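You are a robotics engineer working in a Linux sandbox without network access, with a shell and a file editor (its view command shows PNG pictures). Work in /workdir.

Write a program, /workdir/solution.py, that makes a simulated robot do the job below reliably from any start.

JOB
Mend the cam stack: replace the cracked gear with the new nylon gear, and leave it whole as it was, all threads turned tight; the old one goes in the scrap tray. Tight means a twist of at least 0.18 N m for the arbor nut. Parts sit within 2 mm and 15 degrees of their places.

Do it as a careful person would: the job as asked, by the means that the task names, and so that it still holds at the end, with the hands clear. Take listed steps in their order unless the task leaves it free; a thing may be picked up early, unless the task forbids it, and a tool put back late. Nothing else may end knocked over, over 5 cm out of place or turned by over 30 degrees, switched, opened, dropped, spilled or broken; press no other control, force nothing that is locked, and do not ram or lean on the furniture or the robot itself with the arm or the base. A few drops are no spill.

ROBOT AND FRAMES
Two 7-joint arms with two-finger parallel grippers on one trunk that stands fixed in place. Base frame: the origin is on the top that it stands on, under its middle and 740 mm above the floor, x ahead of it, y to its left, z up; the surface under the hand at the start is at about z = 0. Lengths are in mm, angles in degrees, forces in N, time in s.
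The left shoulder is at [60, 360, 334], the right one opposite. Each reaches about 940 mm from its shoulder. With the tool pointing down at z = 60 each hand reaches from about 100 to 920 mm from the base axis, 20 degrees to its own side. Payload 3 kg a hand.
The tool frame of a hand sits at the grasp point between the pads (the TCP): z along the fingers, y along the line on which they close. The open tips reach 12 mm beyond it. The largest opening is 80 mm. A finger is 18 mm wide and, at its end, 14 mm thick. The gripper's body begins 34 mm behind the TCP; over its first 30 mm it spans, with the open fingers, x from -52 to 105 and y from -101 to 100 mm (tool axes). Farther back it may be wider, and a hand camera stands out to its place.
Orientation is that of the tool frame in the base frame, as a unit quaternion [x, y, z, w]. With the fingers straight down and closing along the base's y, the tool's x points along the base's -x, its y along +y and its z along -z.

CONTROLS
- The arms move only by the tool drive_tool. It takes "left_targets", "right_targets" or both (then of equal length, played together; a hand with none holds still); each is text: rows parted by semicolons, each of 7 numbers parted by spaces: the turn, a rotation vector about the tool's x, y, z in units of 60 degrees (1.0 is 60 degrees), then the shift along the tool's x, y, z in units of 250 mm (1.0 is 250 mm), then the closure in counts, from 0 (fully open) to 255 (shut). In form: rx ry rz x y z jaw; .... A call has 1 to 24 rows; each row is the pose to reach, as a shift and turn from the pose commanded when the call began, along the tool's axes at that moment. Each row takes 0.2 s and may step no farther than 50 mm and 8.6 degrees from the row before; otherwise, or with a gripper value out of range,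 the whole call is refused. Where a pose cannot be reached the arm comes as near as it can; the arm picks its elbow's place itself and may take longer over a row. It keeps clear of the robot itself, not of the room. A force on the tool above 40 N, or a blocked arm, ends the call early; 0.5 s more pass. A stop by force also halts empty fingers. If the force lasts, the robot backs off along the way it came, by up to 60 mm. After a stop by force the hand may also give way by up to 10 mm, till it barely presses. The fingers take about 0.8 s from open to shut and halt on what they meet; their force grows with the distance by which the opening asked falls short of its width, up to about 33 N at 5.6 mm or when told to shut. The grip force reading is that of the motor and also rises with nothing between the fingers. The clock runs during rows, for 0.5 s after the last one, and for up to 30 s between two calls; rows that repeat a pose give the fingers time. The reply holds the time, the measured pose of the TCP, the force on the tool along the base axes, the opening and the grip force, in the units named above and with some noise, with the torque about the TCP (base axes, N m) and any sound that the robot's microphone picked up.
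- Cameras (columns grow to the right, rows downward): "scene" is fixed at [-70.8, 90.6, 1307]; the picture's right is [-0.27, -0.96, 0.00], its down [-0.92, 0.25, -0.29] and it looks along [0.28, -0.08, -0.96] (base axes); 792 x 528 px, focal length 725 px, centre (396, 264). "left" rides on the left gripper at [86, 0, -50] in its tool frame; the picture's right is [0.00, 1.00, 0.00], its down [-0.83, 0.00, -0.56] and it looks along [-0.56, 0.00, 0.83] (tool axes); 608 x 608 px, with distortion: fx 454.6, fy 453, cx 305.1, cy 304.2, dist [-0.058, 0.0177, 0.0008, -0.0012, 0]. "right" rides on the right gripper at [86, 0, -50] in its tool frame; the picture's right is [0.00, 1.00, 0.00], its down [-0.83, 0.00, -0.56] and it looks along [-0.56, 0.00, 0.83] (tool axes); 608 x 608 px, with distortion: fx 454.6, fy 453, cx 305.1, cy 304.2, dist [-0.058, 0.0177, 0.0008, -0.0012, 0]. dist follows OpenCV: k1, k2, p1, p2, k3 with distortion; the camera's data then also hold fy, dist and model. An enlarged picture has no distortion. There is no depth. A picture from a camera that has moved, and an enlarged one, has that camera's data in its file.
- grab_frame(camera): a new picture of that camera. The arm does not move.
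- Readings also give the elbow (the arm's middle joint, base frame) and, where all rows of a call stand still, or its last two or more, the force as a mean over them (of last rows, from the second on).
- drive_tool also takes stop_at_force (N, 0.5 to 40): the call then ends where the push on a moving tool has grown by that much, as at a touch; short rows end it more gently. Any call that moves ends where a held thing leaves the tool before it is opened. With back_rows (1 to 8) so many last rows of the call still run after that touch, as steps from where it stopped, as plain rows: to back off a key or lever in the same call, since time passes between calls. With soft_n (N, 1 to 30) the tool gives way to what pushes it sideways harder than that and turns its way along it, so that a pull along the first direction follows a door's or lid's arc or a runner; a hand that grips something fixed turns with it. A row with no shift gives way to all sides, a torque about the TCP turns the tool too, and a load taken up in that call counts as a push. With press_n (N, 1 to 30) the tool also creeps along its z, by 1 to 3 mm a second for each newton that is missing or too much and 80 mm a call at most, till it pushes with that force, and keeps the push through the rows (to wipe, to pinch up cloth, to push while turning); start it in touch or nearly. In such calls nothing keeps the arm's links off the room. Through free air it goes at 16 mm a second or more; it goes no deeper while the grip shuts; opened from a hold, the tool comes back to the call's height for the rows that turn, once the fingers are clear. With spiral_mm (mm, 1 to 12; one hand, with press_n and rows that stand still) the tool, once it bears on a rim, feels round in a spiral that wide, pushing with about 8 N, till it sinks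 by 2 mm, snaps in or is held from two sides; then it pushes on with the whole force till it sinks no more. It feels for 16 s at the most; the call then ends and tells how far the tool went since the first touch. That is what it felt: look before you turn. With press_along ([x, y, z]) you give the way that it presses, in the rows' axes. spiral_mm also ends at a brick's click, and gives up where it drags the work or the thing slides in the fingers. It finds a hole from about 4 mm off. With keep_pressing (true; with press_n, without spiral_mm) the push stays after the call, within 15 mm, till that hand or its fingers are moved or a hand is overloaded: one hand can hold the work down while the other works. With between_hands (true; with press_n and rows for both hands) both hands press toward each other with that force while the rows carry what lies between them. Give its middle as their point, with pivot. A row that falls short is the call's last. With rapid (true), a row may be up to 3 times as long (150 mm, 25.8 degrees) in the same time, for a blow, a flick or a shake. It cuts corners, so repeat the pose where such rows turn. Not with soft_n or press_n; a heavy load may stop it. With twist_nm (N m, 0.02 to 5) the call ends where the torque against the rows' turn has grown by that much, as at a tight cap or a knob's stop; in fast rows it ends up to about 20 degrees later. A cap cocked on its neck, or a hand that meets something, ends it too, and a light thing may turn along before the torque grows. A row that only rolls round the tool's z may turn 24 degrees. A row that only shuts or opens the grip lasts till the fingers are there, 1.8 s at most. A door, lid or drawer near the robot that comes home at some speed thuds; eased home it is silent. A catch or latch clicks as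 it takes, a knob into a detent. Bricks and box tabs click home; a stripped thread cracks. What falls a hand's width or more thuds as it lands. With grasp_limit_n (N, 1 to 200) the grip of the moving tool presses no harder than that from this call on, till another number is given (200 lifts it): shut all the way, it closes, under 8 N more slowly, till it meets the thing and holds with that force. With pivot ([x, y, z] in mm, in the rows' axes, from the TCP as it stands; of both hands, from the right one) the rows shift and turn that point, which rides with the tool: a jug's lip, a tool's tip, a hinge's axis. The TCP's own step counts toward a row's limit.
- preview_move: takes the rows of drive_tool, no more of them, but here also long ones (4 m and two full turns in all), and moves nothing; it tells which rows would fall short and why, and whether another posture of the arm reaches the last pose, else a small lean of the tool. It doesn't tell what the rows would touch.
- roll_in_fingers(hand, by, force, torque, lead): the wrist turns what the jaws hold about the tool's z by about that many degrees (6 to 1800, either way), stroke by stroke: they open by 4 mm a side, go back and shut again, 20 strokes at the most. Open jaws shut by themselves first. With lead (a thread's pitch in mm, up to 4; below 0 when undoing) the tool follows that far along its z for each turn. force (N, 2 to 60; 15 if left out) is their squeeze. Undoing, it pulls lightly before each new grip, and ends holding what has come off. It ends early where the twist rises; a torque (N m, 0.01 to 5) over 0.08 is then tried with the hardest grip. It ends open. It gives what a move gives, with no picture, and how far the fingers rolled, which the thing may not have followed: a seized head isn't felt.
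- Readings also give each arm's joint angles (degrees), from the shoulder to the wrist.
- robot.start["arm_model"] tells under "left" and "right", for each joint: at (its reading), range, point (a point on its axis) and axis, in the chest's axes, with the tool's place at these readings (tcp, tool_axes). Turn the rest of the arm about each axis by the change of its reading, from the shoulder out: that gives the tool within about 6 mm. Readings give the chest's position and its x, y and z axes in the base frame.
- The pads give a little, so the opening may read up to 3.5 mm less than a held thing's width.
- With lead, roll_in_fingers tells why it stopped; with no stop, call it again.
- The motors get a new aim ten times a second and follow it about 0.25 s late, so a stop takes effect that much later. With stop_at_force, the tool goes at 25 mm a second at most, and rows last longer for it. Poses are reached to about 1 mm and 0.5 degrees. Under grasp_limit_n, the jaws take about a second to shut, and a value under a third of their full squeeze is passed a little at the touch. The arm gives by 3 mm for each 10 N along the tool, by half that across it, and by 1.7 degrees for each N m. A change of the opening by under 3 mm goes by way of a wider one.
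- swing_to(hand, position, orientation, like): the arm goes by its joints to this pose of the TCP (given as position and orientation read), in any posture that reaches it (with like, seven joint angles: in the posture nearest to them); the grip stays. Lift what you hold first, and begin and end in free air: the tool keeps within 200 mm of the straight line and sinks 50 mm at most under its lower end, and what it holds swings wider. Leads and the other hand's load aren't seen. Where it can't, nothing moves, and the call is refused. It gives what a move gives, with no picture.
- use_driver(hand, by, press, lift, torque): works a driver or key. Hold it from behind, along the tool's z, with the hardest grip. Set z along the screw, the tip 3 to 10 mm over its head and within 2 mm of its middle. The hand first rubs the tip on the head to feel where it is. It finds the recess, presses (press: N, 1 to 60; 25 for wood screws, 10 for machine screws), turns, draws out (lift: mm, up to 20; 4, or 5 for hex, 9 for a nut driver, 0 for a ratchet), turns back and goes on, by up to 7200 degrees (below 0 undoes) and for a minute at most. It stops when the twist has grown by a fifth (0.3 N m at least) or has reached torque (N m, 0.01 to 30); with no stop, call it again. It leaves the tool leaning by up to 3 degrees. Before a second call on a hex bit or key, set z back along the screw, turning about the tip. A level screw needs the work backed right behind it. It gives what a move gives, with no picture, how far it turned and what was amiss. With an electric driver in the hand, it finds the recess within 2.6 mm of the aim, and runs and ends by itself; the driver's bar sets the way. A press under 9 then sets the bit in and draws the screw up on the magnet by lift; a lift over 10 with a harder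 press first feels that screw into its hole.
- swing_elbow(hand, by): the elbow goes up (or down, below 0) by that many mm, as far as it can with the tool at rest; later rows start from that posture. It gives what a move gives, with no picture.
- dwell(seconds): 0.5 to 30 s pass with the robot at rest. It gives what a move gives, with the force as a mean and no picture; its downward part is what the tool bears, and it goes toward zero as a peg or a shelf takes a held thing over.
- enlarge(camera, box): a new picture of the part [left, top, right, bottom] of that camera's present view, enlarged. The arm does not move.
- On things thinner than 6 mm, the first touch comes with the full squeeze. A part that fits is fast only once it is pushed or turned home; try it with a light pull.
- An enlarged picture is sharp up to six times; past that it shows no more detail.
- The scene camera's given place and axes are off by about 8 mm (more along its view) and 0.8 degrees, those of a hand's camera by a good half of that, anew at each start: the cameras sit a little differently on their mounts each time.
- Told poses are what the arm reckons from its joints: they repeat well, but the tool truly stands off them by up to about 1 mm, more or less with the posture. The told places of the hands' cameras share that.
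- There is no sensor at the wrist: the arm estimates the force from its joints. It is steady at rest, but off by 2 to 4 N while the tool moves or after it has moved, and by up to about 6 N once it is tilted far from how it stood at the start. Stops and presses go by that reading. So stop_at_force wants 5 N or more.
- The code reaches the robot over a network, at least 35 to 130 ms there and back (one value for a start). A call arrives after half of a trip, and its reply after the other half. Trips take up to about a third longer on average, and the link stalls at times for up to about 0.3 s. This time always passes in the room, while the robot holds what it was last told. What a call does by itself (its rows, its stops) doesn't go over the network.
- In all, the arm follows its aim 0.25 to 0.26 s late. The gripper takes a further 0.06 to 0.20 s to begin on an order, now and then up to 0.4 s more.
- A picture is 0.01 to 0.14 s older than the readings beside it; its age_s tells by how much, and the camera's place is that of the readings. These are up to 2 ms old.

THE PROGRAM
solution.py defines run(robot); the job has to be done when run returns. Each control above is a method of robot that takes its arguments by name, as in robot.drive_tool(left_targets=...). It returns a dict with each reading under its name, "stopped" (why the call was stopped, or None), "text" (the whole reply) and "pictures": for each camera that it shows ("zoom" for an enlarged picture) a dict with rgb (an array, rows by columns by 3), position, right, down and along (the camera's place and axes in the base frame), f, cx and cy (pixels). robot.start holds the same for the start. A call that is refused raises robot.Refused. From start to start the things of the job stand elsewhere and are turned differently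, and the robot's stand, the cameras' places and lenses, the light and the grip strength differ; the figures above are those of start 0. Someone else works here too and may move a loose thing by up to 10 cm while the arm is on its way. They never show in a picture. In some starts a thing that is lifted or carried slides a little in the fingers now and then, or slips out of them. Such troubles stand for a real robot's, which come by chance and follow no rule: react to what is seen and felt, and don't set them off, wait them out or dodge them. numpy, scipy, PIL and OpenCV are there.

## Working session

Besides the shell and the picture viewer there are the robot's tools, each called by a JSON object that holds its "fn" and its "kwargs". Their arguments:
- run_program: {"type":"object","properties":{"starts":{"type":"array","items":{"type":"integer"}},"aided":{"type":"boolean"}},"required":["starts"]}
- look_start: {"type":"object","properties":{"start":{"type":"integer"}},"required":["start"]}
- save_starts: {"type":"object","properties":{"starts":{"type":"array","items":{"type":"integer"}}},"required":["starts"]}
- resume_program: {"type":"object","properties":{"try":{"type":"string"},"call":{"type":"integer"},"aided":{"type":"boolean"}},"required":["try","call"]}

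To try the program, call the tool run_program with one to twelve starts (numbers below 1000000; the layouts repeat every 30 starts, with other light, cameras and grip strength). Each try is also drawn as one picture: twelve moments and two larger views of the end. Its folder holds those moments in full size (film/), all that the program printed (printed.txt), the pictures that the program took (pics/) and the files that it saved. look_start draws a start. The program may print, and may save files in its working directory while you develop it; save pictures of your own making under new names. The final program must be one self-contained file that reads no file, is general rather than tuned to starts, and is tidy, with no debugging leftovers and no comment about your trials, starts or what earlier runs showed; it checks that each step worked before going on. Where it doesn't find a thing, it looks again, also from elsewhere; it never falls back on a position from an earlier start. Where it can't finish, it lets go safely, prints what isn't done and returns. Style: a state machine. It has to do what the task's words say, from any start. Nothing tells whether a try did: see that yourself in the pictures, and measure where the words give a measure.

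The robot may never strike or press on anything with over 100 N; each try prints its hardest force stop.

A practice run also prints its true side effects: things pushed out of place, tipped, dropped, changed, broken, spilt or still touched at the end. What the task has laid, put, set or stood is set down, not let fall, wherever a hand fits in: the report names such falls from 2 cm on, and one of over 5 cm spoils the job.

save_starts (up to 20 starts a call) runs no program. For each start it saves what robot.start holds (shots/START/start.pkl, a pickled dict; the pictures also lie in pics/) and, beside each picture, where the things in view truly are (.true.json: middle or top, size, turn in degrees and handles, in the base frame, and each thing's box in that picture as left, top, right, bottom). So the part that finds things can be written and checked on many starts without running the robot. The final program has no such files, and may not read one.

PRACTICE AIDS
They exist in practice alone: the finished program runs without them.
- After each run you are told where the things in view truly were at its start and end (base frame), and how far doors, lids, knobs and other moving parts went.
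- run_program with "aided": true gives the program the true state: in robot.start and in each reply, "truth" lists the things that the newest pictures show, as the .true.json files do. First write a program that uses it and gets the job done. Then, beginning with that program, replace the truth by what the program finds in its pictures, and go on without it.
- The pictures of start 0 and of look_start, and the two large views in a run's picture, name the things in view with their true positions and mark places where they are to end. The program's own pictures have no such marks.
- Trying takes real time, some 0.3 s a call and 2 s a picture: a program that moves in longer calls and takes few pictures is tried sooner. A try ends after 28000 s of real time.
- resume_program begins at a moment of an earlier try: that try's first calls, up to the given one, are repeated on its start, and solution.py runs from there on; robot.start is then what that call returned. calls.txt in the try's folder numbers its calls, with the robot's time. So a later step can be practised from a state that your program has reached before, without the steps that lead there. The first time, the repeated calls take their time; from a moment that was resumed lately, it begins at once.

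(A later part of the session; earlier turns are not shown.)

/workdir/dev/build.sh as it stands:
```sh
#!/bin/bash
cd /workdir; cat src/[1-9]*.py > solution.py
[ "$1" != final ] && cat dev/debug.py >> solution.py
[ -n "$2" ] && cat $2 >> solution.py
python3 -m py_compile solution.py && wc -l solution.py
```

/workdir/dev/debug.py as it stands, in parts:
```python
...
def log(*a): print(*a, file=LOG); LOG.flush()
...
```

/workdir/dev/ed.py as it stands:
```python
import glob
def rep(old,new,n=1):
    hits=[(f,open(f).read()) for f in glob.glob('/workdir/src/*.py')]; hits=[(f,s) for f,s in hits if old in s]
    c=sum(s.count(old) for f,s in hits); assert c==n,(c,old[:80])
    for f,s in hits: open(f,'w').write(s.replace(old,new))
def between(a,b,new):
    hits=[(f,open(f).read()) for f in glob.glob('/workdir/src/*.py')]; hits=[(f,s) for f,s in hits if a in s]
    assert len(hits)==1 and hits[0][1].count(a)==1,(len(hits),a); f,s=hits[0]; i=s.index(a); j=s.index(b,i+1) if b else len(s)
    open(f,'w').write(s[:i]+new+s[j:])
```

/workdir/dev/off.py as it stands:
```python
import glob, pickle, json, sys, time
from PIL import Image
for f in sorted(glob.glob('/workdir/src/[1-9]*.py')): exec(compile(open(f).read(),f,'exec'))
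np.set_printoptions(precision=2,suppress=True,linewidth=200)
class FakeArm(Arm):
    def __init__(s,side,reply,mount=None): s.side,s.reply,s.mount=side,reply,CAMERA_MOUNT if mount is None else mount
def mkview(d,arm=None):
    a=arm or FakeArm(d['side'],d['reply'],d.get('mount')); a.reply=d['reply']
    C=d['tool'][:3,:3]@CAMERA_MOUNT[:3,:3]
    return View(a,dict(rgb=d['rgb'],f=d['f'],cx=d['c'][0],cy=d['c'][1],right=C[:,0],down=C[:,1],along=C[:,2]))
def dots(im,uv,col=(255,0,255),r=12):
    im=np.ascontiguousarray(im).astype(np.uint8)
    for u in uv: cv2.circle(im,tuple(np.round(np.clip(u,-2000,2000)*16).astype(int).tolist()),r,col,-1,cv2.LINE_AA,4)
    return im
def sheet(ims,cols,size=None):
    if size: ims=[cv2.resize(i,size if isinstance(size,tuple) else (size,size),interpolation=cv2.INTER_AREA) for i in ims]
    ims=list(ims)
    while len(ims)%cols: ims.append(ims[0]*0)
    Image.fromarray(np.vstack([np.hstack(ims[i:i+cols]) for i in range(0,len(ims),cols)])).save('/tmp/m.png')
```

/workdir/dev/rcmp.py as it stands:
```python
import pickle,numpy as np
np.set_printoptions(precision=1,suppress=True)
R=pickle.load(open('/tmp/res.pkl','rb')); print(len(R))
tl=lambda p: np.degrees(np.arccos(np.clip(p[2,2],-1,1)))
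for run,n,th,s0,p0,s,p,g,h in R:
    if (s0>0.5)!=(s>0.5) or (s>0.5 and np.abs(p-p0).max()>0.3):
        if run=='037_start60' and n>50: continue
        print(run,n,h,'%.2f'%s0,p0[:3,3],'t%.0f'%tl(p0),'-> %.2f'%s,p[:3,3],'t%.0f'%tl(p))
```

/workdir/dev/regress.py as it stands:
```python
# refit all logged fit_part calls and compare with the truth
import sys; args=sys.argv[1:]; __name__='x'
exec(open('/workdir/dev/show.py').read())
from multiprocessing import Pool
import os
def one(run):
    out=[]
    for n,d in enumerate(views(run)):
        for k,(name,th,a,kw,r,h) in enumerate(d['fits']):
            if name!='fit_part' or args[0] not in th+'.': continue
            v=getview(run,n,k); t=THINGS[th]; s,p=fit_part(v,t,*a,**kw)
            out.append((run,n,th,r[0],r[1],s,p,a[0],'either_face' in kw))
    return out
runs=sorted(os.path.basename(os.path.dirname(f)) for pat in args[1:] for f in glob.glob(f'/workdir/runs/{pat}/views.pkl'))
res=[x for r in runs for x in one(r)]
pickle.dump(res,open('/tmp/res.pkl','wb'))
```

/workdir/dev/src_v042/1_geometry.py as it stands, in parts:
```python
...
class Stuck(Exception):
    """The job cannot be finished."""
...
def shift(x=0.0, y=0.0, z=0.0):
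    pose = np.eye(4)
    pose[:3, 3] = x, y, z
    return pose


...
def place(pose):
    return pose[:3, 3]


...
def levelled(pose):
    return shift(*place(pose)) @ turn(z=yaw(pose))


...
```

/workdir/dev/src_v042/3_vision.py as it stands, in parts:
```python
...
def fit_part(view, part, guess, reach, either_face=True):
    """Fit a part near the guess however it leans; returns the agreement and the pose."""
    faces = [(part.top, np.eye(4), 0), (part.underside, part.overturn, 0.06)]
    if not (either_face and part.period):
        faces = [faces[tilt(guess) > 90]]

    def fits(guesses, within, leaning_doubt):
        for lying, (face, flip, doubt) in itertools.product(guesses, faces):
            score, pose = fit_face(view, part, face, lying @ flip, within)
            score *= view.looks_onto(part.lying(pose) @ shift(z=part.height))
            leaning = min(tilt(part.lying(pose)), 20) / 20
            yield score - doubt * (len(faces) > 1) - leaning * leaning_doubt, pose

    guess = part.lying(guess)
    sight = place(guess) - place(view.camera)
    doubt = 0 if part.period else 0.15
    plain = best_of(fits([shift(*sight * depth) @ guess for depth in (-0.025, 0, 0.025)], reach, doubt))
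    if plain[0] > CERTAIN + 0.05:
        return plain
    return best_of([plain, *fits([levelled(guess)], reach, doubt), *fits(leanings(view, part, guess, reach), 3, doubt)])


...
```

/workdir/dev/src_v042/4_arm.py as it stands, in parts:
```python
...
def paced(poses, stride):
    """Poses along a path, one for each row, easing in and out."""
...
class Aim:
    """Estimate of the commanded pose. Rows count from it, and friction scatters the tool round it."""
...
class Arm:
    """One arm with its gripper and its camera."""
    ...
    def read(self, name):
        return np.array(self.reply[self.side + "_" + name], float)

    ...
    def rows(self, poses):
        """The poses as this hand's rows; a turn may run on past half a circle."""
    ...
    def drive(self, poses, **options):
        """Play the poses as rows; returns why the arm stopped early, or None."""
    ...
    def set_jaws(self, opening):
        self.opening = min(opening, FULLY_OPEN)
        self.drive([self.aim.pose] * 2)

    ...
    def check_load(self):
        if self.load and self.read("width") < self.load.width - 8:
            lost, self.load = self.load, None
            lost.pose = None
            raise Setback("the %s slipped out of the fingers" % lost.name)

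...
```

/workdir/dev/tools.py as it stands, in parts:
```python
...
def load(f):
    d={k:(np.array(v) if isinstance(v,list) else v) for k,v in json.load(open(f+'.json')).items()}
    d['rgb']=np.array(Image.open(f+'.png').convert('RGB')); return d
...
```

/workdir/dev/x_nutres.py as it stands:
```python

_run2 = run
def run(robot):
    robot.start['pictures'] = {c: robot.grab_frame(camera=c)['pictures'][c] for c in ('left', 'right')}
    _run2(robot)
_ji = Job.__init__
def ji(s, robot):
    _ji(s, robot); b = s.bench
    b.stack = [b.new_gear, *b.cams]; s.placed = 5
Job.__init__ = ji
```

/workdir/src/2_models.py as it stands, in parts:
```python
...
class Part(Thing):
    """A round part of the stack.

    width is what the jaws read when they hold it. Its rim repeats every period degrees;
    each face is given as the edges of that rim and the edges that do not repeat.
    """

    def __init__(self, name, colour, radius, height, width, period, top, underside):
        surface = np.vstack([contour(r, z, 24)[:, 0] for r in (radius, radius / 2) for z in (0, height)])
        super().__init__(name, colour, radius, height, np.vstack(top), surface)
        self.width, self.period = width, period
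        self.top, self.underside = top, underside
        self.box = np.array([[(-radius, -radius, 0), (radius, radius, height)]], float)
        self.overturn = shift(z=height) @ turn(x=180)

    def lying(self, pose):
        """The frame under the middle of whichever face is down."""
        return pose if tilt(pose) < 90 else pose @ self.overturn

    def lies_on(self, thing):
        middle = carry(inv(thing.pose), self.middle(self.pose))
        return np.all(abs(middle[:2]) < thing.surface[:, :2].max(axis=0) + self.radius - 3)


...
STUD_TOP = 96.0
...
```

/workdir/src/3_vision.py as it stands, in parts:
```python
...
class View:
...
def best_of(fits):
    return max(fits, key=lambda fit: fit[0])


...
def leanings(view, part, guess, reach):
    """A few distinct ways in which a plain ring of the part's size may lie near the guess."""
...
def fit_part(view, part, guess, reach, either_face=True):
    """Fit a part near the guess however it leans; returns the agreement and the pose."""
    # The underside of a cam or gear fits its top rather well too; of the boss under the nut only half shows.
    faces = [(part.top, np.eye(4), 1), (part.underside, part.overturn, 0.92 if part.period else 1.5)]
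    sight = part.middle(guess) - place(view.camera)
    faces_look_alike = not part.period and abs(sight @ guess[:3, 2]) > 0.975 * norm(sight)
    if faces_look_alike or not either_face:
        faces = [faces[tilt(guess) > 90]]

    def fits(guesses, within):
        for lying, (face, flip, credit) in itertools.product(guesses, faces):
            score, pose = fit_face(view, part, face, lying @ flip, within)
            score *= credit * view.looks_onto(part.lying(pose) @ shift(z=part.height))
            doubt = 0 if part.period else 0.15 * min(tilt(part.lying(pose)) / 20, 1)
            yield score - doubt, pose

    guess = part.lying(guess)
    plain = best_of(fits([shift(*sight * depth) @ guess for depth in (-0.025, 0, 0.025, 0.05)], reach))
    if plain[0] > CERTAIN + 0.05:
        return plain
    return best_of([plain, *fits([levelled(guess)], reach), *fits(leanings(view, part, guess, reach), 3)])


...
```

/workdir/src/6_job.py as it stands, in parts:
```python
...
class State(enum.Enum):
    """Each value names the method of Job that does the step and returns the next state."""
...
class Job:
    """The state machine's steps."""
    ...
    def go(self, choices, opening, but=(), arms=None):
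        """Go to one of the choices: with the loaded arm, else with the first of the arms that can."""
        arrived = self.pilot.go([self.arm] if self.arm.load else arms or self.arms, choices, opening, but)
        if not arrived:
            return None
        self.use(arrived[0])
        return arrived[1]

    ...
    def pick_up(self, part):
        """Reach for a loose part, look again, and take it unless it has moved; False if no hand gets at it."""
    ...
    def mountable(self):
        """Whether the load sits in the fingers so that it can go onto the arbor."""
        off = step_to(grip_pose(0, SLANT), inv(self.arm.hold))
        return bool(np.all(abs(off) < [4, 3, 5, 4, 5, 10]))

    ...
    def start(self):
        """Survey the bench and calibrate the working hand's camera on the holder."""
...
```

```bash
cd /workdir && python3 - <<'E'
exec(open('/workdir/dev/ed.py').read())
rep('''    width is what the jaws read when they hold it. Its rim repeats every period degrees;
    each face is given as the edges of that rim and the edges that do not repeat.
''','''    width is what the jaws read when they hold it. Its rim repeats every period degrees (0: it is
    a plain ring); each face is given as the edges of that rim, then the edges inside it.
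''')
E
python3 dev/regress.py nut '029*' '030*' '032*' '034*' '037*' '040*' && python3 dev/rcmp.py; dev/build.sh debug dev/x_nutres.py; awk '$2>=860 && $2<=872' runs/043_start28/calls.txt
```

```text
403
029_start64 68 True 0.80 [345.9 212.1  47.3] t0 -> 0.79 [345.9 212.2  46.7] t0
030_start60 16 False 0.60 [355.9  98.5   9.9] t0 -> 0.67 [355.4  98.5   8.3] t0
030_start60 79 False 0.66 [334.2  52.2  17.4] t0 -> 0.68 [331.1  51.9   9.1] t0
030_start66 12 False 0.62 [421.6 108.8  10.9] t0 -> 0.65 [417.4 107.4  15. ] t0
030_start67 60 False 0.62 [384.9 127.3   3.9] t0 -> 0.67 [383.5 133.7  -4.1] t0
030_start67 61 False 0.65 [388.6 124.4  22.4] t0 -> 0.65 [384.4 124.4   9.5] t0
030_start68 58 False 0.86 [322.1 214.   10.4] t0 -> 0.88 [322.1 214.4   7.8] t0
030_start72 75 False 0.94 [322.3 161.1   9.8] t0 -> 0.94 [322.2 161.2   9.5] t0
032_start15 68 True 0.81 [174.7 127.2  45.9] t0 -> 0.82 [174.5 127.2  44.4] t0
032_start74 66 False 0.70 [423.5 156.6  15.5] t6 -> 0.74 [419.8 158.3   9.7] t6
034_start15 59 True 0.85 [174.5 129.   45.3] t0 -> 0.86 [174.3 129.   43.9] t0
034_start63 62 False 0.68 [391.3 291.1   9.3] t18 -> 0.79 [395.8 292.4  10. ] t0
034_start63 64 False 0.64 [396.8 293.5  14.8] t0 -> 0.65 [395.2 292.3   6.8] t0
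034_start64 12 False 0.93 [345.9 211.2  10.5] t0 -> 0.93 [345.7 210.9  10. ] t0
037_start15 73 False 0.77 [269.7 170.4 111.8] t6 -> 0.76 [266.7 170.3 110.7] t6
037_start15 74 False 0.82 [269.  169.7 106.5] t6 -> 0.94 [268.8 169.8 102.8] t6
037_start60 14 True 0.70 [270.3  20.5 140.7] t0 -> 0.76 [268.6  20.6 137.1] t0
037_start60 31 False 0.35 [465.6 210.1  11.7] t31 -> 0.61 [462.6 209.    4.6] t32
037_start60 41 False 0.36 [461.2 202.9  17. ] t35 -> 0.52 [462.5 208.2   6.2] t32
037_start60 48 False 0.46 [462.3 207.5   3.5] t35 -> 0.56 [462.4 208.8   4.2] t32
037_start72 67 False 0.82 [270.   67.1 101. ] t0 -> 0.83 [270.3  67.3 104. ] t0
037_start73 12 False 0.65 [319.1  69.5 101.5] t0 -> 0.65 [320.2  69.7 105.7] t0
037_start73 18 False 0.68 [ 423.2 -205.3   10.8] t0 -> 0.70 [ 423.1 -205.7    7.8] t0
040_start15 60 False 0.93 [173.4 129.1  10.3] t0 -> 0.96 [173.3 129.1   9. ] t0
040_start72 13 True 0.67 [268.8  67.  126.9] t0 -> 0.68 [269.1  66.7 126.7] t0
040_start73 11 False 0.90 [319.3  69.9 100.5] t0 -> 0.91 [319.3  69.9 101. ] t0
1851 solution.py
433 860.0 s drive_tool
434 861.6 s drive_tool
435 863.4 s drive_tool
436 865.0 s drive_tool
437 866.2 s drive_tool
438 867.8 s drive_tool
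439 867.9 s enlarge
440 869.8 s swing_elbow
441 870.0 s preview_move
```

{"fn": "resume_program", "kwargs": {"try": "042_start28", "call": 391}}

```text
start 28: the program ran to its end; ended at 1261 s after 185 calls; force stops 0; side effects: none; picture: runs/044_start28/film.png
truly, at the start (base frame, mm): nylon gear middle [259.0, -121.0, 20.0], turned -42.0 degrees; pattern cam middle [320.0, 70.0, 56.0], turned -90.0 degrees; pattern cam middle [320.0, 70.0, 67.0], turned -90.0 degrees; pattern cam middle [320.0, 70.0, 78.0], turned -90.0 degrees; pattern cam middle [320.0, 70.0, 89.0], turned -90.0 degrees; arbor nut middle [320.0, 70.0, 102.0], turned -90.0 degrees; cracked gear middle [320.0, 70.0, 42.0], turned -90.0 degrees; cams scrap top [395.0, -105.0, 15.0], turned -90.0 degrees; cam stack leaflet middle [617.0, 51.0, 133.0], turned -90.0 degrees; scrap tray middle [395.0, -105.0, 20.0], turned -90.0 degrees
truly, at the end (base frame, mm): nylon gear middle [319.0, 70.0, 42.0], turned -91.0 degrees; pattern cam middle [319.0, 69.0, 56.0], turned -92.0 degrees; pattern cam middle [319.0, 70.0, 67.0], turned -93.0 degrees; pattern cam middle [319.0, 70.0, 78.0], turned -93.0 degrees; pattern cam middle [319.0, 70.0, 89.0], turned -93.0 degrees; arbor nut middle [319.0, 70.0, 102.0], turned -38.0 degrees; cracked gear middle [395.0, -105.0, 24.0], turned -90.0 degrees; cams scrap top [395.0, -105.0, 15.0], turned -90.0 degrees
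Done: the stack stands on the nylon gear, its nut is tight, and the cracked gear is in the tray.
cpu 32
```

```bash
cd /workdir && grep -nE "^==|^!!|grip |fit_part arbor" runs/044_start28/log.txt | cut -c1-120 | head -24
```

```text
1:== start None t 798.7
11:  v5 fit_part arbor nut 0.35 (356.6 114.6 10.7 y0.0 t180.0) 0.8s
12:  v6 fit_part arbor nut 0.92 (388.5 68.6 32.2 y3.1 t141.6) 0.8s
17:== fetch None t 818.8
19:  v12 fit_part arbor nut 0.74 (386.9 69.6 31.4 y3.1 t141.6) 0.6s
25:  v13 fit_part arbor nut 0.75 (386.6 69.2 66.6 y2.8 t141.0) 0.6s
26:  grip True [ 0.23  0.43 -2.11] h-0.0 s160.4 roll -2.6
27:== turn_over arbor nut t 830.8
51:  v15 fit_part arbor nut 0.64 (440.3 163.9 356.8 y0.3 t0.2) 0.4s
52:  grip True [ 5.68  0.55 13.17] h-0.0 s0.2 roll -0.2
53:== park arbor nut t 895.0
63:  v16 fit_part arbor nut 0.88 (393.4 -202.3 12.6 y105.0 t0.1) 0.1s
64:== fetch None t 933.1
74:  v17 fit_part arbor nut 0.84 (394.2 -201.4 7.7 y105.0 t0.0) 0.1s
80:  v18 fit_part arbor nut 0.71 (393.6 -201.2 46.6 y104.9 t0.1) 0.5s
81:  grip True [-0.41 -0.03 16.85] h0.0 s40.0 roll -0.2
82:== mount arbor nut t 960.9
86:  v19 fit_part arbor nut 0.87 (320.5 68.0 126.6 y-0.0 t0.1) 0.1s
87:  grip True [-2.06 -0.02 20.01] h-0.0 s40.0 roll -0.2
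94:== appraise None t 980.2
98:== screw_down None t 982.2
135:== tighten None t 1183.9
161:== inspect None t 1244.7
169:== retire None t 1252.0
```

{"fn": "resume_program", "kwargs": {"try": "043_start28", "call": 438}}

```text
start 28: the program ran to its end; ended at 1350 s after 194 calls; force stops 0; side effects: none; picture: runs/045_start28/film.png
truly, at the start (base frame, mm): nylon gear middle [259.0, -121.0, 20.0], turned -42.0 degrees; pattern cam middle [320.0, 70.0, 56.0], turned -90.0 degrees; pattern cam middle [320.0, 70.0, 67.0], turned -90.0 degrees; pattern cam middle [320.0, 70.0, 78.0], turned -90.0 degrees; pattern cam middle [320.0, 70.0, 89.0], turned -90.0 degrees; arbor nut middle [320.0, 70.0, 102.0], turned -90.0 degrees; cracked gear middle [320.0, 70.0, 42.0], turned -90.0 degrees; cams scrap top [395.0, -105.0, 15.0], turned -90.0 degrees; cam stack leaflet middle [617.0, 51.0, 133.0], turned -90.0 degrees; scrap tray middle [395.0, -105.0, 20.0], turned -90.0 degrees
truly, at the end (base frame, mm): nylon gear middle [319.0, 69.0, 42.0], turned -91.0 degrees; pattern cam middle [319.0, 69.0, 56.0], turned -92.0 degrees; pattern cam middle [319.0, 69.0, 67.0], turned -93.0 degrees; pattern cam middle [319.0, 70.0, 78.0], turned -93.0 degrees; pattern cam middle [319.0, 70.0, 89.0], turned -93.0 degrees; arbor nut middle [319.0, 70.0, 102.0], turned -173.0 degrees; cracked gear middle [395.0, -105.0, 24.0], turned -90.0 degrees; cams scrap top [395.0, -105.0, 15.0], turned -90.0 degrees
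Done: the stack stands on the nylon gear, its nut is tight, and the cracked gear is in the tray.
cpu 50
```

```bash
cd /workdir && grep -nE "^==|^!!|grip |fit_part arbor" runs/045_start28/log.txt | cut -c1-120 | head -34; sed -n '36,44p;57,62p' runs/044_start28/log.txt | cut -c1-140; python3 dev/show.py 3 450 044_28:15,17,19
```

```text
1:== start None t 867.8
13:  v5 fit_part arbor nut 0.25 (297.5 123.9 -11.0 y0.0 t0.0) 0.9s
14:  v6 fit_part arbor nut 0.15 (359.6 14.9 11.1 y-0.0 t0.0) 0.8s
15:  v7 fit_part arbor nut 0.22 (60.1 13.6 50.9 y-9.0 t38.8) 1.0s
16:  v8 fit_part arbor nut 0.25 (359.4 97.5 32.3 y-0.0 t180.0) 0.9s
17:  v9 fit_part arbor nut 0.23 (346.1 77.5 -6.1 y0.0 t0.0) 0.8s
20:  v12 fit_part arbor nut 0.06 (424.9 -124.8 53.0 y-0.0 t42.0) 1.1s
21:  v13 fit_part arbor nut 1.21 (423.5 137.4 20.6 y-0.0 t180.0) 0.3s
24:== fetch None t 897.7
26:  v17 fit_part arbor nut 1.30 (422.4 135.1 26.0 y-0.0 t179.9) 0.2s
32:  v18 fit_part arbor nut 1.15 (422.3 135.3 61.4 y-0.1 t179.8) 0.2s
33:  grip True [ 0.19 -0.03  0.34] h-0.0 s179.8 roll 0.1
34:== turn_over arbor nut t 908.8
59:  v20 fit_part arbor nut 0.70 (440.1 170.0 356.4 y0.6 t0.6) 0.8s
60:  grip True [ 0.09  0.15 13.58] h-0.0 s0.5 roll -0.1
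61:== park arbor nut t 972.3
71:  v21 fit_part arbor nut 0.85 (394.8 -205.6 12.5 y105.0 t0.1) 0.2s
72:== fetch None t 1020.8
82:  v22 fit_part arbor nut 0.85 (395.6 -204.5 10.4 y105.0 t0.0) 0.2s
88:  v23 fit_part arbor nut 0.74 (395.0 -204.1 45.3 y104.9 t0.0) 0.9s
89:  grip True [-0.64  0.01 16.6 ] h-0.0 s40.2 roll -0.1
90:== mount arbor nut t 1049.0
94:  v24 fit_part arbor nut 0.89 (318.1 68.9 129.1 y-0.0 t0.1) 0.2s
95:  grip True [-0.67 -0.   16.54] h-0.0 s40.2 roll -0.1
102:== appraise None t 1069.2
106:== screw_down None t 1071.3
143:== tighten None t 1273.3
169:== inspect None t 1333.1
178:== retire None t 1341.5
182:== report None t 1350.2
    drive l t858.7  [399.1, 140.1, 300.1] h-128.8 s11.5 F [3.0, 0.0, 2.0] Tz -0.05 w 43.0 q [9, -25, 19, 148, 24, 57, 64]  
    drive l t862.3  [381.5, 127.9, 270.2] h-63.4 s101.8 F [2.4, -3.5, 0.8] Tz -0.31 w 43.0 q [20, -5, -14, 169, 114, 94, -28]  
    drive r t864.5  [419.7, -9.3, 299.9] h90.0 s90.1 F [-2.2, 0.1, -0.4] Tz -0.18 w 26.9 q [10, -3, 14, 150, 112, 78, 76]  
    drive l t866.3  [409.2, 28.5, 291.9] h-63.4 s101.8 F [2.1, -1.9, -1.9] Tz -0.34 w 43.0 q [30, -3, -4, 160, 132, 86, -26]  
    drive l t869.5 {'stop': 12} [416.2, 4.7, 296.9] h-63.4 s101.8 F [1.6, -1.2, -0.3] Tz -0.16 w 43.0 q [31, -1, -2, 157, 136, 84, -26]  
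    drive l t870.8  [416.3, 4.8, 296.8] h-63.4 s101.8 F [1.5, -2.4, -0.3] Tz -0.07 w 27.1 q [31, -1, -2, 157, 136, 84, -26]  
    drive r t872.2  [419.8, -9.6, 299.9] h90.0 s90.1 F [-1.5, 0.8, 2.1] Tz -0.09 w 42.9 q [10, -3, 14, 150, 112, 78, 76]  
    drive r t874.0  [419.4, -140.3, 299.8] h89.9 s90.2 F [-1.5, 1.8, 0.8] Tz -0.16 w 42.9 q [0, -7, 3, 156, 92, 89, 77]  
    drive r t879.0  [429.2, -153.0, 331.5] h171.1 s0.0 F [-1.9, -1.1, 0.8] Tz 0.08 w 42.9 q [13, -22, 15, 141, 7, 60, 33]  
    drive l t925.1  [391.2, -197.8, 79.6] h104.5 s0.3 F [0.9, -1.4, -1.9] Tz -0.18 w 27.1 q [48, 38, 12, 104, -12, 40, -9]  
    drive l t926.7  [392.7, -200.0, 47.6] h105.0 s0.4 F [0.7, -1.4, -0.5] Tz -0.14 w 27.1 q [48, 42, 11, 102, -12, 37, -8]  
    drive l t928.5 {'stop': 7} [393.1, -199.7, 30.3] h105.0 s0.4 F [1.0, -2.0, -0.7] Tz -0.12 w 27.1 q [49, 44, 11, 102, -12, 35, -8]  
    drive l t930.1 {'stop': 7} [392.9, -199.7, 25.6] h105.0 s0.4 F [1.0, -2.1, 1.0] Tz -0.15 w 27.1 q [49, 45, 11, 101, -13, 35, -8]  
    drive l t931.5  [392.9, -199.8, 25.7] h105.0 s0.4 F [1.7, -2.1, 1.3] Tz -0.17 w 35.1 q [49, 45, 11, 102, -13, 35, -8]  
    drive l t933.1  [392.9, -199.3, 80.8] h105.0 s0.4 F [-0.1, -0.5, -0.1] Tz -0.05 w 35.1 q [48, 38, 12, 104, -11, 40, -9]  
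```

View /tmp/m.png

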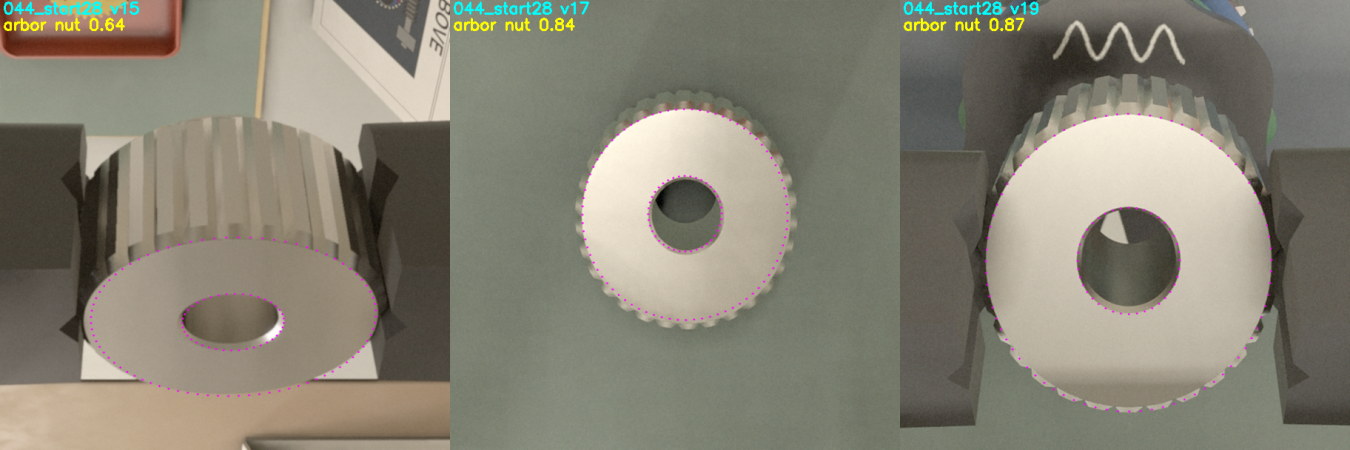

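```bash
cd /workdir && python3 - <<'E'
exec(open('/workdir/dev/ed.py').read())
rep('for depth in (-0.025, 0, 0.025, 0.05)]','for depth in (-0.025, 0, 0.025)]')
rep('''    return best_of([plain, *fits([levelled(guess)], reach), *fits(leanings(view, part, guess, reach), 3)])
''','''    return best_of([plain, *fits([levelled(guess), shift(*sight * 0.05) @ guess], reach),
                    *fits(leanings(view, part, guess, reach), 3)])
''')
E
python3 dev/regress.py nut '029*' '030*' '032*' '034*' '037*' '040*' '044*' '045*' && python3 dev/rcmp.py; sed -n '/^def fit_face/,/^def calibrate_on_pads/p' src/3_vision.py
```

```text
426
029_start64 68 True 0.80 [345.9 212.1  47.3] t0 -> 0.79 [345.9 212.2  46.7] t0
030_start60 16 False 0.60 [355.9  98.5   9.9] t0 -> 0.67 [355.4  98.5   8.3] t0
030_start60 79 False 0.66 [334.2  52.2  17.4] t0 -> 0.68 [331.1  51.9   9.1] t0
030_start66 12 False 0.62 [421.6 108.8  10.9] t0 -> 0.65 [417.4 107.4  15. ] t0
030_start67 60 False 0.62 [384.9 127.3   3.9] t0 -> 0.67 [383.5 133.7  -4.1] t0
030_start67 61 False 0.65 [388.6 124.4  22.4] t0 -> 0.65 [384.4 124.4   9.5] t0
032_start74 66 False 0.70 [423.5 156.6  15.5] t6 -> 0.74 [419.8 158.3   9.7] t6
034_start63 62 False 0.68 [391.3 291.1   9.3] t18 -> 0.79 [395.8 292.4  10. ] t0
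034_start63 64 False 0.64 [396.8 293.5  14.8] t0 -> 0.65 [395.2 292.3   6.8] t0
037_start15 73 False 0.77 [269.7 170.4 111.8] t6 -> 0.76 [266.7 170.3 110.7] t6
037_start15 74 False 0.82 [269.  169.7 106.5] t6 -> 0.80 [268.9 169.8 107.3] t6
037_start60 14 True 0.70 [270.3  20.5 140.7] t0 -> 0.76 [268.6  20.6 137.1] t0
037_start60 31 False 0.35 [465.6 210.1  11.7] t31 -> 0.61 [462.6 209.    4.6] t32
037_start60 41 False 0.36 [461.2 202.9  17. ] t35 -> 0.52 [462.5 208.2   6.2] t32
037_start60 48 False 0.46 [462.3 207.5   3.5] t35 -> 0.56 [462.4 208.8   4.2] t32
037_start72 67 False 0.82 [270.   67.1 101. ] t0 -> 0.83 [270.3  67.3 104. ] t0
037_start73 12 False 0.65 [319.1  69.5 101.5] t0 -> 0.65 [320.2  69.7 105.7] t0
037_start73 18 False 0.68 [ 423.2 -205.3   10.8] t0 -> 0.70 [ 423.1 -205.7    7.8] t0
040_start72 13 True 0.67 [268.8  67.  126.9] t0 -> 0.68 [269.1  66.7 126.7] t0
040_start73 11 False 0.90 [319.3  69.9 100.5] t0 -> 0.91 [319.3  69.9 101. ] t0
044_start28 17 False 0.84 [ 394.2 -201.4    7.7] t0 -> 0.84 [ 394.2 -201.1   10.3] t0
045_start28 13 False 1.21 [423.5 137.4  20.6] t180 -> 1.20 [423.2 136.4  25. ] t180
def fit_face(view, part, face, guess, reach):
    """Fit one face of a part that lies about as the guess does, but spun by any angle."""
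    edges, key = np.vstack(face), face[1]
    if not part.period:
        # Plain rings hardly show their tilt, so it keeps close to that of the guess. Each of them has to show.
        score, pose = fit_pose(view, edges, view.match(edges, [guess], reach, 0.25)[0], STEADY, (0.5, 0.3, 0.4))
        return min(score, *(3 * view.agreement(ring, pose, 0.25) - 0.3 for ring in face)), pose
    spun = [guess @ turn(z=spin) for spin in np.arange(0, part.period, 2.5)]
    pose = fit_pose(view, edges, view.match(edges, spun, reach, 0.6)[0], FREE)[1]
    pose = view.match(key, [pose @ turn(z=spin) for spin in np.arange(0, 360, part.period)], 1, 0.3)[0]
    keyed = fit_pose(view, key, pose, (1, 1, 0.1, 0.1, 0.1, 60), (1, 0.7, 0.5))[1]
    return fit_pose(view, edges, pose @ turn(z=part.period * round(yaw(inv(pose) @ keyed) / part.period)), FREE)


def leanings(view, part, guess, reach):
    """A few distinct ways in which a plain ring of the part's size may lie near the guess."""
    rim, key = part.top
    ring = np.vstack([contour(np.median(norm(rim[:, 0, :2], axis=1)), rim[0, 0, 2], 60),
                      contour(norm(key[0, 0, :2]) - 0.4, key[0, 0, 2], 20)])
    centred = guess @ shift(z=part.height / 2)
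    sight = place(centred) - place(view.camera)
    guesses = [shift(*sight * depth) @ centred @ turn(x, y) @ shift(z=-part.height / 2)
               for x, y, depth in grid(range(-48, 49, 6), range(-48, 49, 6), (-0.1, -0.05, 0, 0.05))
               if math.hypot(x, y) < 50]
    picked = []
    guesses = [pose for pose in guesses if view.looks_onto(pose @ shift(z=part.height))]
    for pose in view.match(ring, guesses or [guess], reach, 1.3)[:120]:
        if all(tilt(inv(other) @ pose) > 11 for other in picked):
            picked.append(pose)
    if part.period:
        return picked[:5]
    # A plain ring shows its tilt well only where that is steep.
    fitted = [fit_pose(view, edges, view.match(edges, [pose], 3, 0.6)[0], FREE)[1]
              for edges in (part.edges, carry(part.overturn, np.vstack(part.underside))) for pose in picked[:5]]
    return picked[:5] + [pose for pose in fitted if tilt(pose) > 20]


def fit_part(view, part, guess, reach, either_face=True):
    """Fit a part near the guess however it leans; returns the agreement and the pose."""
    # The underside of a cam or gear fits its top rather well too; of the boss under the nut only half shows.
    faces = [(part.top, np.eye(4), 1), (part.underside, part.overturn, 0.92 if part.period else 1.5)]
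    sight = part.middle(guess) - place(view.camera)
    faces_look_alike = not part.period and abs(sight @ guess[:3, 2]) > 0.975 * norm(sight)
    if faces_look_alike or not either_face:
        faces = [faces[tilt(guess) > 90]]

    def fits(guesses, within):
        for lying, (face, flip, credit) in itertools.product(guesses, faces):
            score, pose = fit_face(view, part, face, lying @ flip, within)
            score *= credit * view.looks_onto(part.lying(pose) @ shift(z=part.height))
            doubt = 0 if part.period else 0.15 * min(tilt(part.lying(pose)) / 20, 1)
            yield score - doubt, pose

    guess = part.lying(guess)
    plain = best_of(fits([shift(*sight * depth) @ guess for depth in (-0.025, 0, 0.025)], reach))
    if plain[0] > CERTAIN + 0.05:
        return plain
    return best_of([plain, *fits([levelled(guess), shift(*sight * 0.05) @ guess], reach),
                    *fits(leanings(view, part, guess, reach), 3)])


def calibrate_on_pads(view):
```

```bash
cd /workdir && (time python3 dev/regress.py cam '032*' '034*' '037*') 2>&1 | grep real; python3 dev/rcmp.py | head -30; python3 - <<'E'
import pickle,numpy as np
R=pickle.load(open('/tmp/res.pkl','rb'))
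print([(r[0],r[1],round(float(r[3]),2),round(float(r[5]),2)) for r in R if r[4][2,2]<0 and r[3]>0.45])
E
```

```text
real	1m30.214s
340
[]
```

```bash
cd /workdir && cat > dev/x_nutloop.py <<'E'

_follow = Arm.follow
DROP = {'n': 0, 'on': False}
def follow(s, *legs):
    if 'rng' not in DROP:
        DROP['rng'] = np.random.default_rng(int(s.robot.start['pictures']['scene']['rgb'].sum()) + 1)
    if s.load and len(legs) == 3 and DROP['on'] and s.side == 'right':
        poses = [p for leg in legs for p in paced(leg, 30)]
        if DROP['rng'].random() < 0.6 and len(poses) > 5 and place(s.pose)[2] < 200:
            DROP['n'] += 1
            k = int(DROP['rng'].integers(1, len(poses) - 1))
            if k > 12: s.drive(poses[:k - 6]); poses = poses[k - 6:]; k = 6
            a = s.rows(poses[:k + 2]); s.opening = s.load.width + 5; b = s.rows(poses[:k + 2]); key = list(a)[0]
            s.reply = s.robot.drive_tool(**{key: '; '.join(a[key].split('; ')[:k] + b[key].split('; ')[k:])}); s.aim = Aim(s.pose)
            print('TEST DROP', place(s.pose).round()); log('!! TEST DROP', s.load.name, place(s.pose).round())
            s.set_jaws(0); s.check_load()
    return _follow(s, *legs)
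Arm.follow = follow
def armed(f):
    def g(s):
        DROP['on'] = True
        try: return f(s)
        finally: DROP['on'] = False
    return g
def mount(s):
    s.go([[s.bench.holder.pose @ shift(z=STUD_TOP + 22) @ inv(s.arm.hold)]], 27); return State.PARK
def fetch(s):
    log('== fetch')
    if not s.pick_up(s.bench.nut): raise Stuck('no hand gets at the nut')
    return State.CHOOSE
_choose, _proceed = Job.choose, Job.proceed
def choose(s):
    st = _choose(s)
    if st is State.PARK and s.mountable(): return State.MOUNT if DROP['n'] < 5 else State.GIVE_UP
    return st
Job.mount, Job.park, Job.fetch, Job.choose = armed(mount), armed(Job.park), fetch, choose
Job.proceed = lambda s: _proceed(s) if s.bench.nut in s.bench.stack else State.FETCH
Job.give_up = lambda s: State.END
E
dev/build.sh debug dev/x_nutloop.py
```

```text
1880 solution.py
```

{"fn": "run_program", "kwargs": {"starts": [60,61,62,63,64,65,66,67]}}

```text
start 60: the program ran to its end; ended at 914 s after 657 calls; force stops 0; side effects: none; picture: runs/046_start60/film.png
truly, at the start (base frame, mm): nylon gear middle [370.0, 26.0, 20.0], turned 106.0 degrees; pattern cam middle [270.0, 20.0, 56.0], turned -90.0 degrees; pattern cam middle [270.0, 20.0, 67.0], turned -90.0 degrees; pattern cam middle [270.0, 20.0, 78.0], turned -90.0 degrees; pattern cam middle [270.0, 20.0, 89.0], turned -90.0 degrees; arbor nut middle [270.0, 20.0, 102.0], turned -90.0 degrees; cracked gear middle [270.0, 20.0, 42.0], turned -90.0 degrees; cams scrap top [345.0, -155.0, 15.0], turned -90.0 degrees; cam stack leaflet middle [565.0, 20.0, 133.0], turned -90.0 degrees; scrap tray middle [345.0, -155.0, 20.0], turned -90.0 degrees
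truly, at the end (base frame, mm): nylon gear middle [370.0, 26.0, 20.0], turned 106.0 degrees; pattern cam middle [270.0, 20.0, 57.0], turned -90.0 degrees; pattern cam middle [270.0, 20.0, 68.0], turned -90.0 degrees; pattern cam middle [270.0, 20.0, 90.0], turned -91.0 degrees; arbor nut middle [458.0, 162.0, 14.0], turned 113.0 degrees; cracked gear middle [270.0, 20.0, 42.0], turned -90.0 degrees; cam stack leaflet middle [565.0, 20.0, 133.0], turned -90.0 degrees; cam stack job board middle [295.0, 20.0, 6.0], turned -90.0 degrees; cam arbor holder middle [270.0, 20.0, 59.0], turned -90.0 degrees
TEST DROP [279.  27. 144.]
Setback: the arbor nut slipped out of the fingers
Setback: the arbor nut is not where it was
Setback: the arbor nut is not where it was
Setback: the arbor nut is not where it was
Setback: the arbor nut is not where it was
Setback: the arbor nut is not where it was
Setback: the arbor nut is not where it was
Setback: the arbor nut is not where it was
Setback: the arbor nut is not where it was
Setback: the arbor nut is not where it was
Setback: the arbor nut is not where it was
Setback: the arbor nut is not where it was
cpu 266

start 61: the program ran to its end; ended at 352 s after 134 calls; force stops 0; side effects: none; picture: runs/046_start61/film.png
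truly, at the start (base frame, mm): nylon gear middle [273.0, -148.0, 20.0], turned -54.0 degrees; pattern cam middle [320.0, 70.0, 56.0], turned -90.0 degrees; pattern cam middle [320.0, 70.0, 67.0], turned -90.0 degrees; pattern cam middle [320.0, 70.0, 78.0], turned -90.0 degrees; pattern cam middle [320.0, 70.0, 89.0], turned -90.0 degrees; arbor nut middle [320.0, 70.0, 102.0], turned -90.0 degrees; cracked gear middle [320.0, 70.0, 42.0], turned -90.0 degrees; cams scrap top [395.0, -105.0, 15.0], turned -90.0 degrees; cam stack leaflet middle [619.0, 5.0, 133.0], turned -90.0 degrees; cam arbor holder middle [320.0, 70.0, 59.0], turned -90.0 degrees; cam stack job board middle [345.0, 70.0, 6.0], turned -90.0 degrees; scrap tray middle [395.0, -105.0, 20.0], turned -90.0 degrees
truly, at the end (base frame, mm): nylon gear middle [273.0, -148.0, 20.0], turned -54.0 degrees; pattern cam middle [320.0, 70.0, 57.0], turned -90.0 degrees; pattern cam middle [320.0, 70.0, 68.0], turned -90.0 degrees; pattern cam middle [320.0, 70.0, 79.0], turned -90.0 degrees; arbor nut middle [738.0, 590.0, 14.0], turned -80.0 degrees; cracked gear middle [320.0, 70.0, 42.0], turned -90.0 degrees; cams scrap top [395.0, -105.0, 15.0], turned -90.0 degrees; scrap tray middle [395.0, -105.0, 20.0], turned -90.0 degrees; cam arbor holder middle [320.0, 70.0, 59.0], turned -90.0 degrees; cam stack job board middle [345.0, 70.0, 6.0], turned -90.0 degrees; cam stack leaflet middle [619.0, 5.0, 133.0], turned -90.0 degrees
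TEST DROP [328.  78. 144.]
Setback: the arbor nut slipped out of the fingers
Setback: the arbor nut is not where it was
Cannot go on: no hand gets at the nut
cpu 60

start 62: the program ran to its end; ended at 785 s after 525 calls; force stops 0; side effects: none; picture: runs/046_start62/film.png
truly, at the start (base frame, mm): nylon gear middle [202.0, -228.0, 20.0], turned 45.0 degrees; pattern cam middle [320.0, -30.0, 56.0], turned -90.0 degrees; pattern cam middle [320.0, -30.0, 67.0], turned -90.0 degrees; pattern cam middle [320.0, -30.0, 78.0], turned -90.0 degrees; pattern cam middle [320.0, -30.0, 89.0], turned -90.0 degrees; arbor nut middle [320.0, -30.0, 102.0], turned -90.0 degrees; cracked gear middle [320.0, -30.0, 42.0], turned -90.0 degrees; cams scrap top [395.0, -205.0, 15.0], turned -90.0 degrees; cam stack leaflet middle [615.0, -30.0, 133.0], turned -90.0 degrees; cam arbor holder middle [320.0, -30.0, 59.0], turned -90.0 degrees; cam stack job board middle [345.0, -30.0, 6.0], turned -90.0 degrees; scrap tray middle [395.0, -205.0, 20.0], turned -90.0 degrees
truly, at the end (base frame, mm): nylon gear middle [202.0, -228.0, 20.0], turned 45.0 degrees; pattern cam middle [320.0, -30.0, 57.0], turned -90.0 degrees; pattern cam middle [320.0, -30.0, 68.0], turned -90.0 degrees; pattern cam middle [320.0, -30.0, 79.0], turned -90.0 degrees; pattern cam middle [320.0, -30.0, 90.0], turned -90.0 degrees; arbor nut middle [356.0, -140.0, 25.0], turned 0.0 degrees; cracked gear middle [320.0, -30.0, 42.0], turned -90.0 degrees; cams scrap top [395.0, -205.0, 15.0], turned -90.0 degrees; scrap tray middle [395.0, -205.0, 20.0], turned -90.0 degrees; cam arbor holder middle [320.0, -30.0, 59.0], turned -90.0 degrees; cam stack job board middle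 [345.0, -30.0, 6.0], turned -90.0 degrees; cam stack leaflet middle [615.0, -30.0, 133.0], turned -90.0 degrees
TEST DROP [362.   7. 143.]
Setback: the arbor nut slipped out of the fingers
TEST DROP [ 370. -218.  146.]
Setback: the arbor nut slipped out of the fingers
TEST DROP [335. -60. 156.]
Setback: the arbor nut slipped out of the fingers
Setback: the arbor nut is not where it was
Setback: the arbor nut is not where it was
Setback: the arbor nut is not where it was
Setback: the arbor nut is not where it was
Setback: the arbor nut is not where it was
Setback: the arbor nut is not where it was
Setback: the arbor nut is not where it was
Setback: the arbor nut is not where it was
Setback: the arbor nut is not where it was
cpu 205

start 63: the program ran to its end; ended at 866 s after 496 calls; force stops 0; side effects: cams nut was dropped, not set down; picture: runs/046_start63/film.png
truly, at the start (base frame, mm): nylon gear middle [171.0, -96.0, 20.0], turned 121.0 degrees; pattern cam middle [270.0, 20.0, 56.0], turned -90.0 degrees; pattern cam middle [270.0, 20.0, 67.0], turned -90.0 degrees; pattern cam middle [270.0, 20.0, 89.0], turned -90.0 degrees; arbor nut middle [270.0, 20.0, 102.0], turned -90.0 degrees; cracked gear middle [270.0, 20.0, 42.0], turned -90.0 degrees; cams scrap top [345.0, -155.0, 15.0], turned -90.0 degrees; cam stack leaflet middle [565.0, 20.0, 133.0], turned -90.0 degrees; scrap tray middle [345.0, -155.0, 20.0], turned -90.0 degrees; cam stack job board middle [295.0, 20.0, 6.0], turned -90.0 degrees; cam arbor holder middle [270.0, 20.0, 59.0], turned -90.0 degrees
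truly, at the end (base frame, mm): nylon gear middle [171.0, -96.0, 20.0], turned 121.0 degrees; pattern cam middle [270.0, 20.0, 57.0], turned -90.0 degrees; pattern cam middle [270.0, 20.0, 68.0], turned -90.0 degrees; pattern cam middle [270.0, 20.0, 79.0], turned -90.0 degrees; pattern cam middle [270.0, 20.0, 90.0], turned -90.0 degrees; arbor nut middle [302.0, 96.0, 25.0], turned 0.0 degrees; cracked gear middle [270.0, 20.0, 42.0], turned -90.0 degrees; cams scrap top [345.0, -155.0, 15.0], turned -90.0 degrees; scrap tray middle [345.0, -155.0, 20.0], turned -90.0 degrees
TEST DROP [395. 292. 117.]
Setback: the arbor nut slipped out of the fingers
TEST DROP [325. 141. 159.]
Setback: the arbor nut slipped out of the fingers
Setback: the arbor nut is not where it was
Setback: the arbor nut slipped out of the fingers
TEST DROP [268.  20. 145.]
Setback: the arbor nut slipped out of the fingers
TEST DROP [344.  90. 153.]
Setback: the arbor nut slipped out of the fingers
TEST DROP [315. 117. 158.]
Setback: the arbor nut slipped out of the fingers
Cannot go on: the arbor nut is nowhere to be seen
cpu 174

start 64: the program ran to its end; ended at 630 s after 358 calls; force stops 0; side effects: none; picture: runs/046_start64/film.png
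truly, at the start (base frame, mm): nylon gear middle [170.0, -106.0, 20.0], turned -145.0 degrees; pattern cam middle [270.0, 120.0, 56.0], turned -90.0 degrees; pattern cam middle [270.0, 120.0, 67.0], turned -90.0 degrees; pattern cam middle [270.0, 120.0, 78.0], turned -90.0 degrees; pattern cam middle [270.0, 120.0, 89.0], turned -90.0 degrees; arbor nut middle [270.0, 120.0, 102.0], turned -90.0 degrees; cracked gear middle [270.0, 120.0, 42.0], turned -90.0 degrees; cams scrap top [345.0, -55.0, 15.0], turned -90.0 degrees; cam stack leaflet middle [565.0, 120.0, 133.0], turned -90.0 degrees; scrap tray middle [345.0, -55.0, 20.0], turned -90.0 degrees
truly, at the end (base frame, mm): nylon gear middle [170.0, -106.0, 20.0], turned -145.0 degrees; pattern cam middle [270.0, 120.0, 57.0], turned -90.0 degrees; pattern cam middle [270.0, 120.0, 68.0], turned -90.0 degrees; pattern cam middle [270.0, 120.0, 90.0], turned -90.0 degrees; cracked gear middle [270.0, 120.0, 42.0], turned -90.0 degrees; cams scrap top [345.0, -55.0, 15.0], turned -90.0 degrees; scrap tray middle [345.0, -55.0, 20.0], turned -90.0 degrees
TEST DROP [268. 120. 152.]
Setback: the arbor nut slipped out of the fingers
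TEST DROP [285. 172. 153.]
Setback: the arbor nut slipped out of the fingers
TEST DROP [287. 240. 125.]
Setback: the arbor nut slipped out of the fingers
TEST DROP [285. 221. 153.]
Setback: the arbor nut slipped out of the fingers
TEST DROP [268. 119. 145.]
Setback: the arbor nut slipped out of the fingers
Cannot go on: the arbor nut is nowhere to be seen
cpu 118

start 65: the program ran to its end; ended at 522 s after 276 calls; force stops 0; side effects: cams nut on the floor; picture: runs/046_start65/film.png
truly, at the start (base frame, mm): nylon gear middle [129.0, -76.0, 16.0], turned -124.0 degrees; pattern cam middle [270.0, 120.0, 56.0], turned -90.0 degrees; pattern cam middle [270.0, 120.0, 67.0], turned -90.0 degrees; pattern cam middle [270.0, 120.0, 78.0], turned -90.0 degrees; pattern cam middle [270.0, 120.0, 89.0], turned -90.0 degrees; arbor nut middle [270.0, 120.0, 102.0], turned -90.0 degrees; cracked gear middle [270.0, 120.0, 42.0], turned -90.0 degrees; cams scrap top [267.0, -70.0, 15.0], turned 136.0 degrees; cam stack leaflet middle [564.0, 199.0, 133.0], turned -89.0 degrees; cam arbor holder middle [270.0, 120.0, 59.0], turned -90.0 degrees; cam stack job board middle [295.0, 120.0, 6.0], turned -90.0 degrees; scrap tray middle [267.0, -70.0, 20.0], turned 136.0 degrees
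truly, at the end (base frame, mm): nylon gear middle [129.0, -76.0, 16.0], turned -124.0 degrees; pattern cam middle [270.0, 120.0, 57.0], turned -90.0 degrees; pattern cam middle [270.0, 120.0, 68.0], turned -90.0 degrees; pattern cam middle [270.0, 120.0, 79.0], turned -90.0 degrees; pattern cam middle [270.0, 120.0, 90.0], turned -90.0 degrees; cracked gear middle [270.0, 120.0, 42.0], turned -90.0 degrees; cams scrap top [267.0, -70.0, 15.0], turned 136.0 degrees; scrap tray middle [267.0, -70.0, 20.0], turned 136.0 degrees
TEST DROP [324. 187. 152.]
Setback: the arbor nut slipped out of the fingers
TEST DROP [273. 175. 153.]
Setback: the arbor nut slipped out of the fingers
Setback: the arbor nut is not where it was
Cannot go on: the arbor nut is nowhere to be seen
cpu 102

start 66: the program ran to its end; ended at 364 s after 137 calls; force stops 0; side effects: cams nut on the floor; picture: runs/046_start66/film.png
truly, at the start (base frame, mm): nylon gear middle [274.0, -202.0, 20.0], turned -139.0 degrees; pattern cam middle [320.0, 20.0, 56.0], turned -90.0 degrees; pattern cam middle [320.0, 20.0, 67.0], turned -90.0 degrees; pattern cam middle [320.0, 20.0, 78.0], turned -90.0 degrees; pattern cam middle [320.0, 20.0, 89.0], turned -90.0 degrees; arbor nut middle [320.0, 20.0, 102.0], turned -90.0 degrees; cracked gear middle [320.0, 20.0, 42.0], turned -90.0 degrees; cams scrap top [395.0, -155.0, 15.0], turned -90.0 degrees; cam stack leaflet middle [614.0, 29.0, 133.0], turned -90.0 degrees; scrap tray middle [395.0, -155.0, 20.0], turned -90.0 degrees
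truly, at the end (base frame, mm): nylon gear middle [274.0, -202.0, 20.0], turned -139.0 degrees; pattern cam middle [320.0, 20.0, 57.0], turned -90.0 degrees; pattern cam middle [320.0, 20.0, 68.0], turned -90.0 degrees; pattern cam middle [320.0, 20.0, 79.0], turned -90.0 degrees; pattern cam middle [319.0, 20.0, 90.0], turned -90.0 degrees; cracked gear middle [320.0, 20.0, 42.0], turned -90.0 degrees; cams scrap top [395.0, -155.0, 15.0], turned -90.0 degrees; scrap tray middle [395.0, -155.0, 20.0], turned -90.0 degrees; cam arbor holder middle [320.0, 20.0, 59.0], turned -90.0 degrees; cam stack job board middle [345.0, 20.0, 6.0], turned -90.0 degrees; cam stack leaflet middle [614.0, 29.0, 133.0], turned -90.0 degrees
TEST DROP [326.  26. 153.]
Setback: the arbor nut slipped out of the fingers
Cannot go on: no hand gets at the nut
cpu 55

start 67: the program ran to its end; ended at 430 s after 208 calls; force stops 0; side effects: none; picture: runs/046_start67/film.png
truly, at the start (base frame, mm): nylon gear middle [196.0, -30.0, 20.0], turned 21.0 degrees; pattern cam middle [320.0, 70.0, 56.0], turned -90.0 degrees; pattern cam middle [320.0, 70.0, 67.0], turned -90.0 degrees; pattern cam middle [320.0, 70.0, 78.0], turned -90.0 degrees; pattern cam middle [320.0, 70.0, 89.0], turned -90.0 degrees; arbor nut middle [320.0, 70.0, 102.0], turned -90.0 degrees; cracked gear middle [320.0, 70.0, 42.0], turned -90.0 degrees; cams scrap top [356.0, -105.0, 15.0], turned -56.0 degrees; cam stack leaflet middle [617.0, 63.0, 133.0], turned -90.0 degrees; scrap tray middle [356.0, -105.0, 20.0], turned -56.0 degrees; cam arbor holder middle [320.0, 70.0, 59.0], turned -90.0 degrees; cam stack job board middle [345.0, 70.0, 6.0], turned -90.0 degrees
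truly, at the end (base frame, mm): nylon gear middle [196.0, -30.0, 20.0], turned 21.0 degrees; pattern cam middle [320.0, 70.0, 57.0], turned -90.0 degrees; pattern cam middle [320.0, 70.0, 68.0], turned -90.0 degrees; pattern cam middle [320.0, 70.0, 79.0], turned -90.0 degrees; pattern cam middle [320.0, 70.0, 90.0], turned -90.0 degrees; arbor nut middle [461.0, 670.0, 14.0], turned 176.0 degrees; cracked gear middle [320.0, 70.0, 42.0], turned -90.0 degrees; cams scrap top [356.0, -105.0, 15.0], turned -56.0 degrees; scrap tray middle [356.0, -105.0, 20.0], turned -56.0 degrees
TEST DROP [347. 101. 153.]
Setback: the arbor nut slipped out of the fingers
Cannot go on: the arbor nut is nowhere to be seen
cpu 82
```

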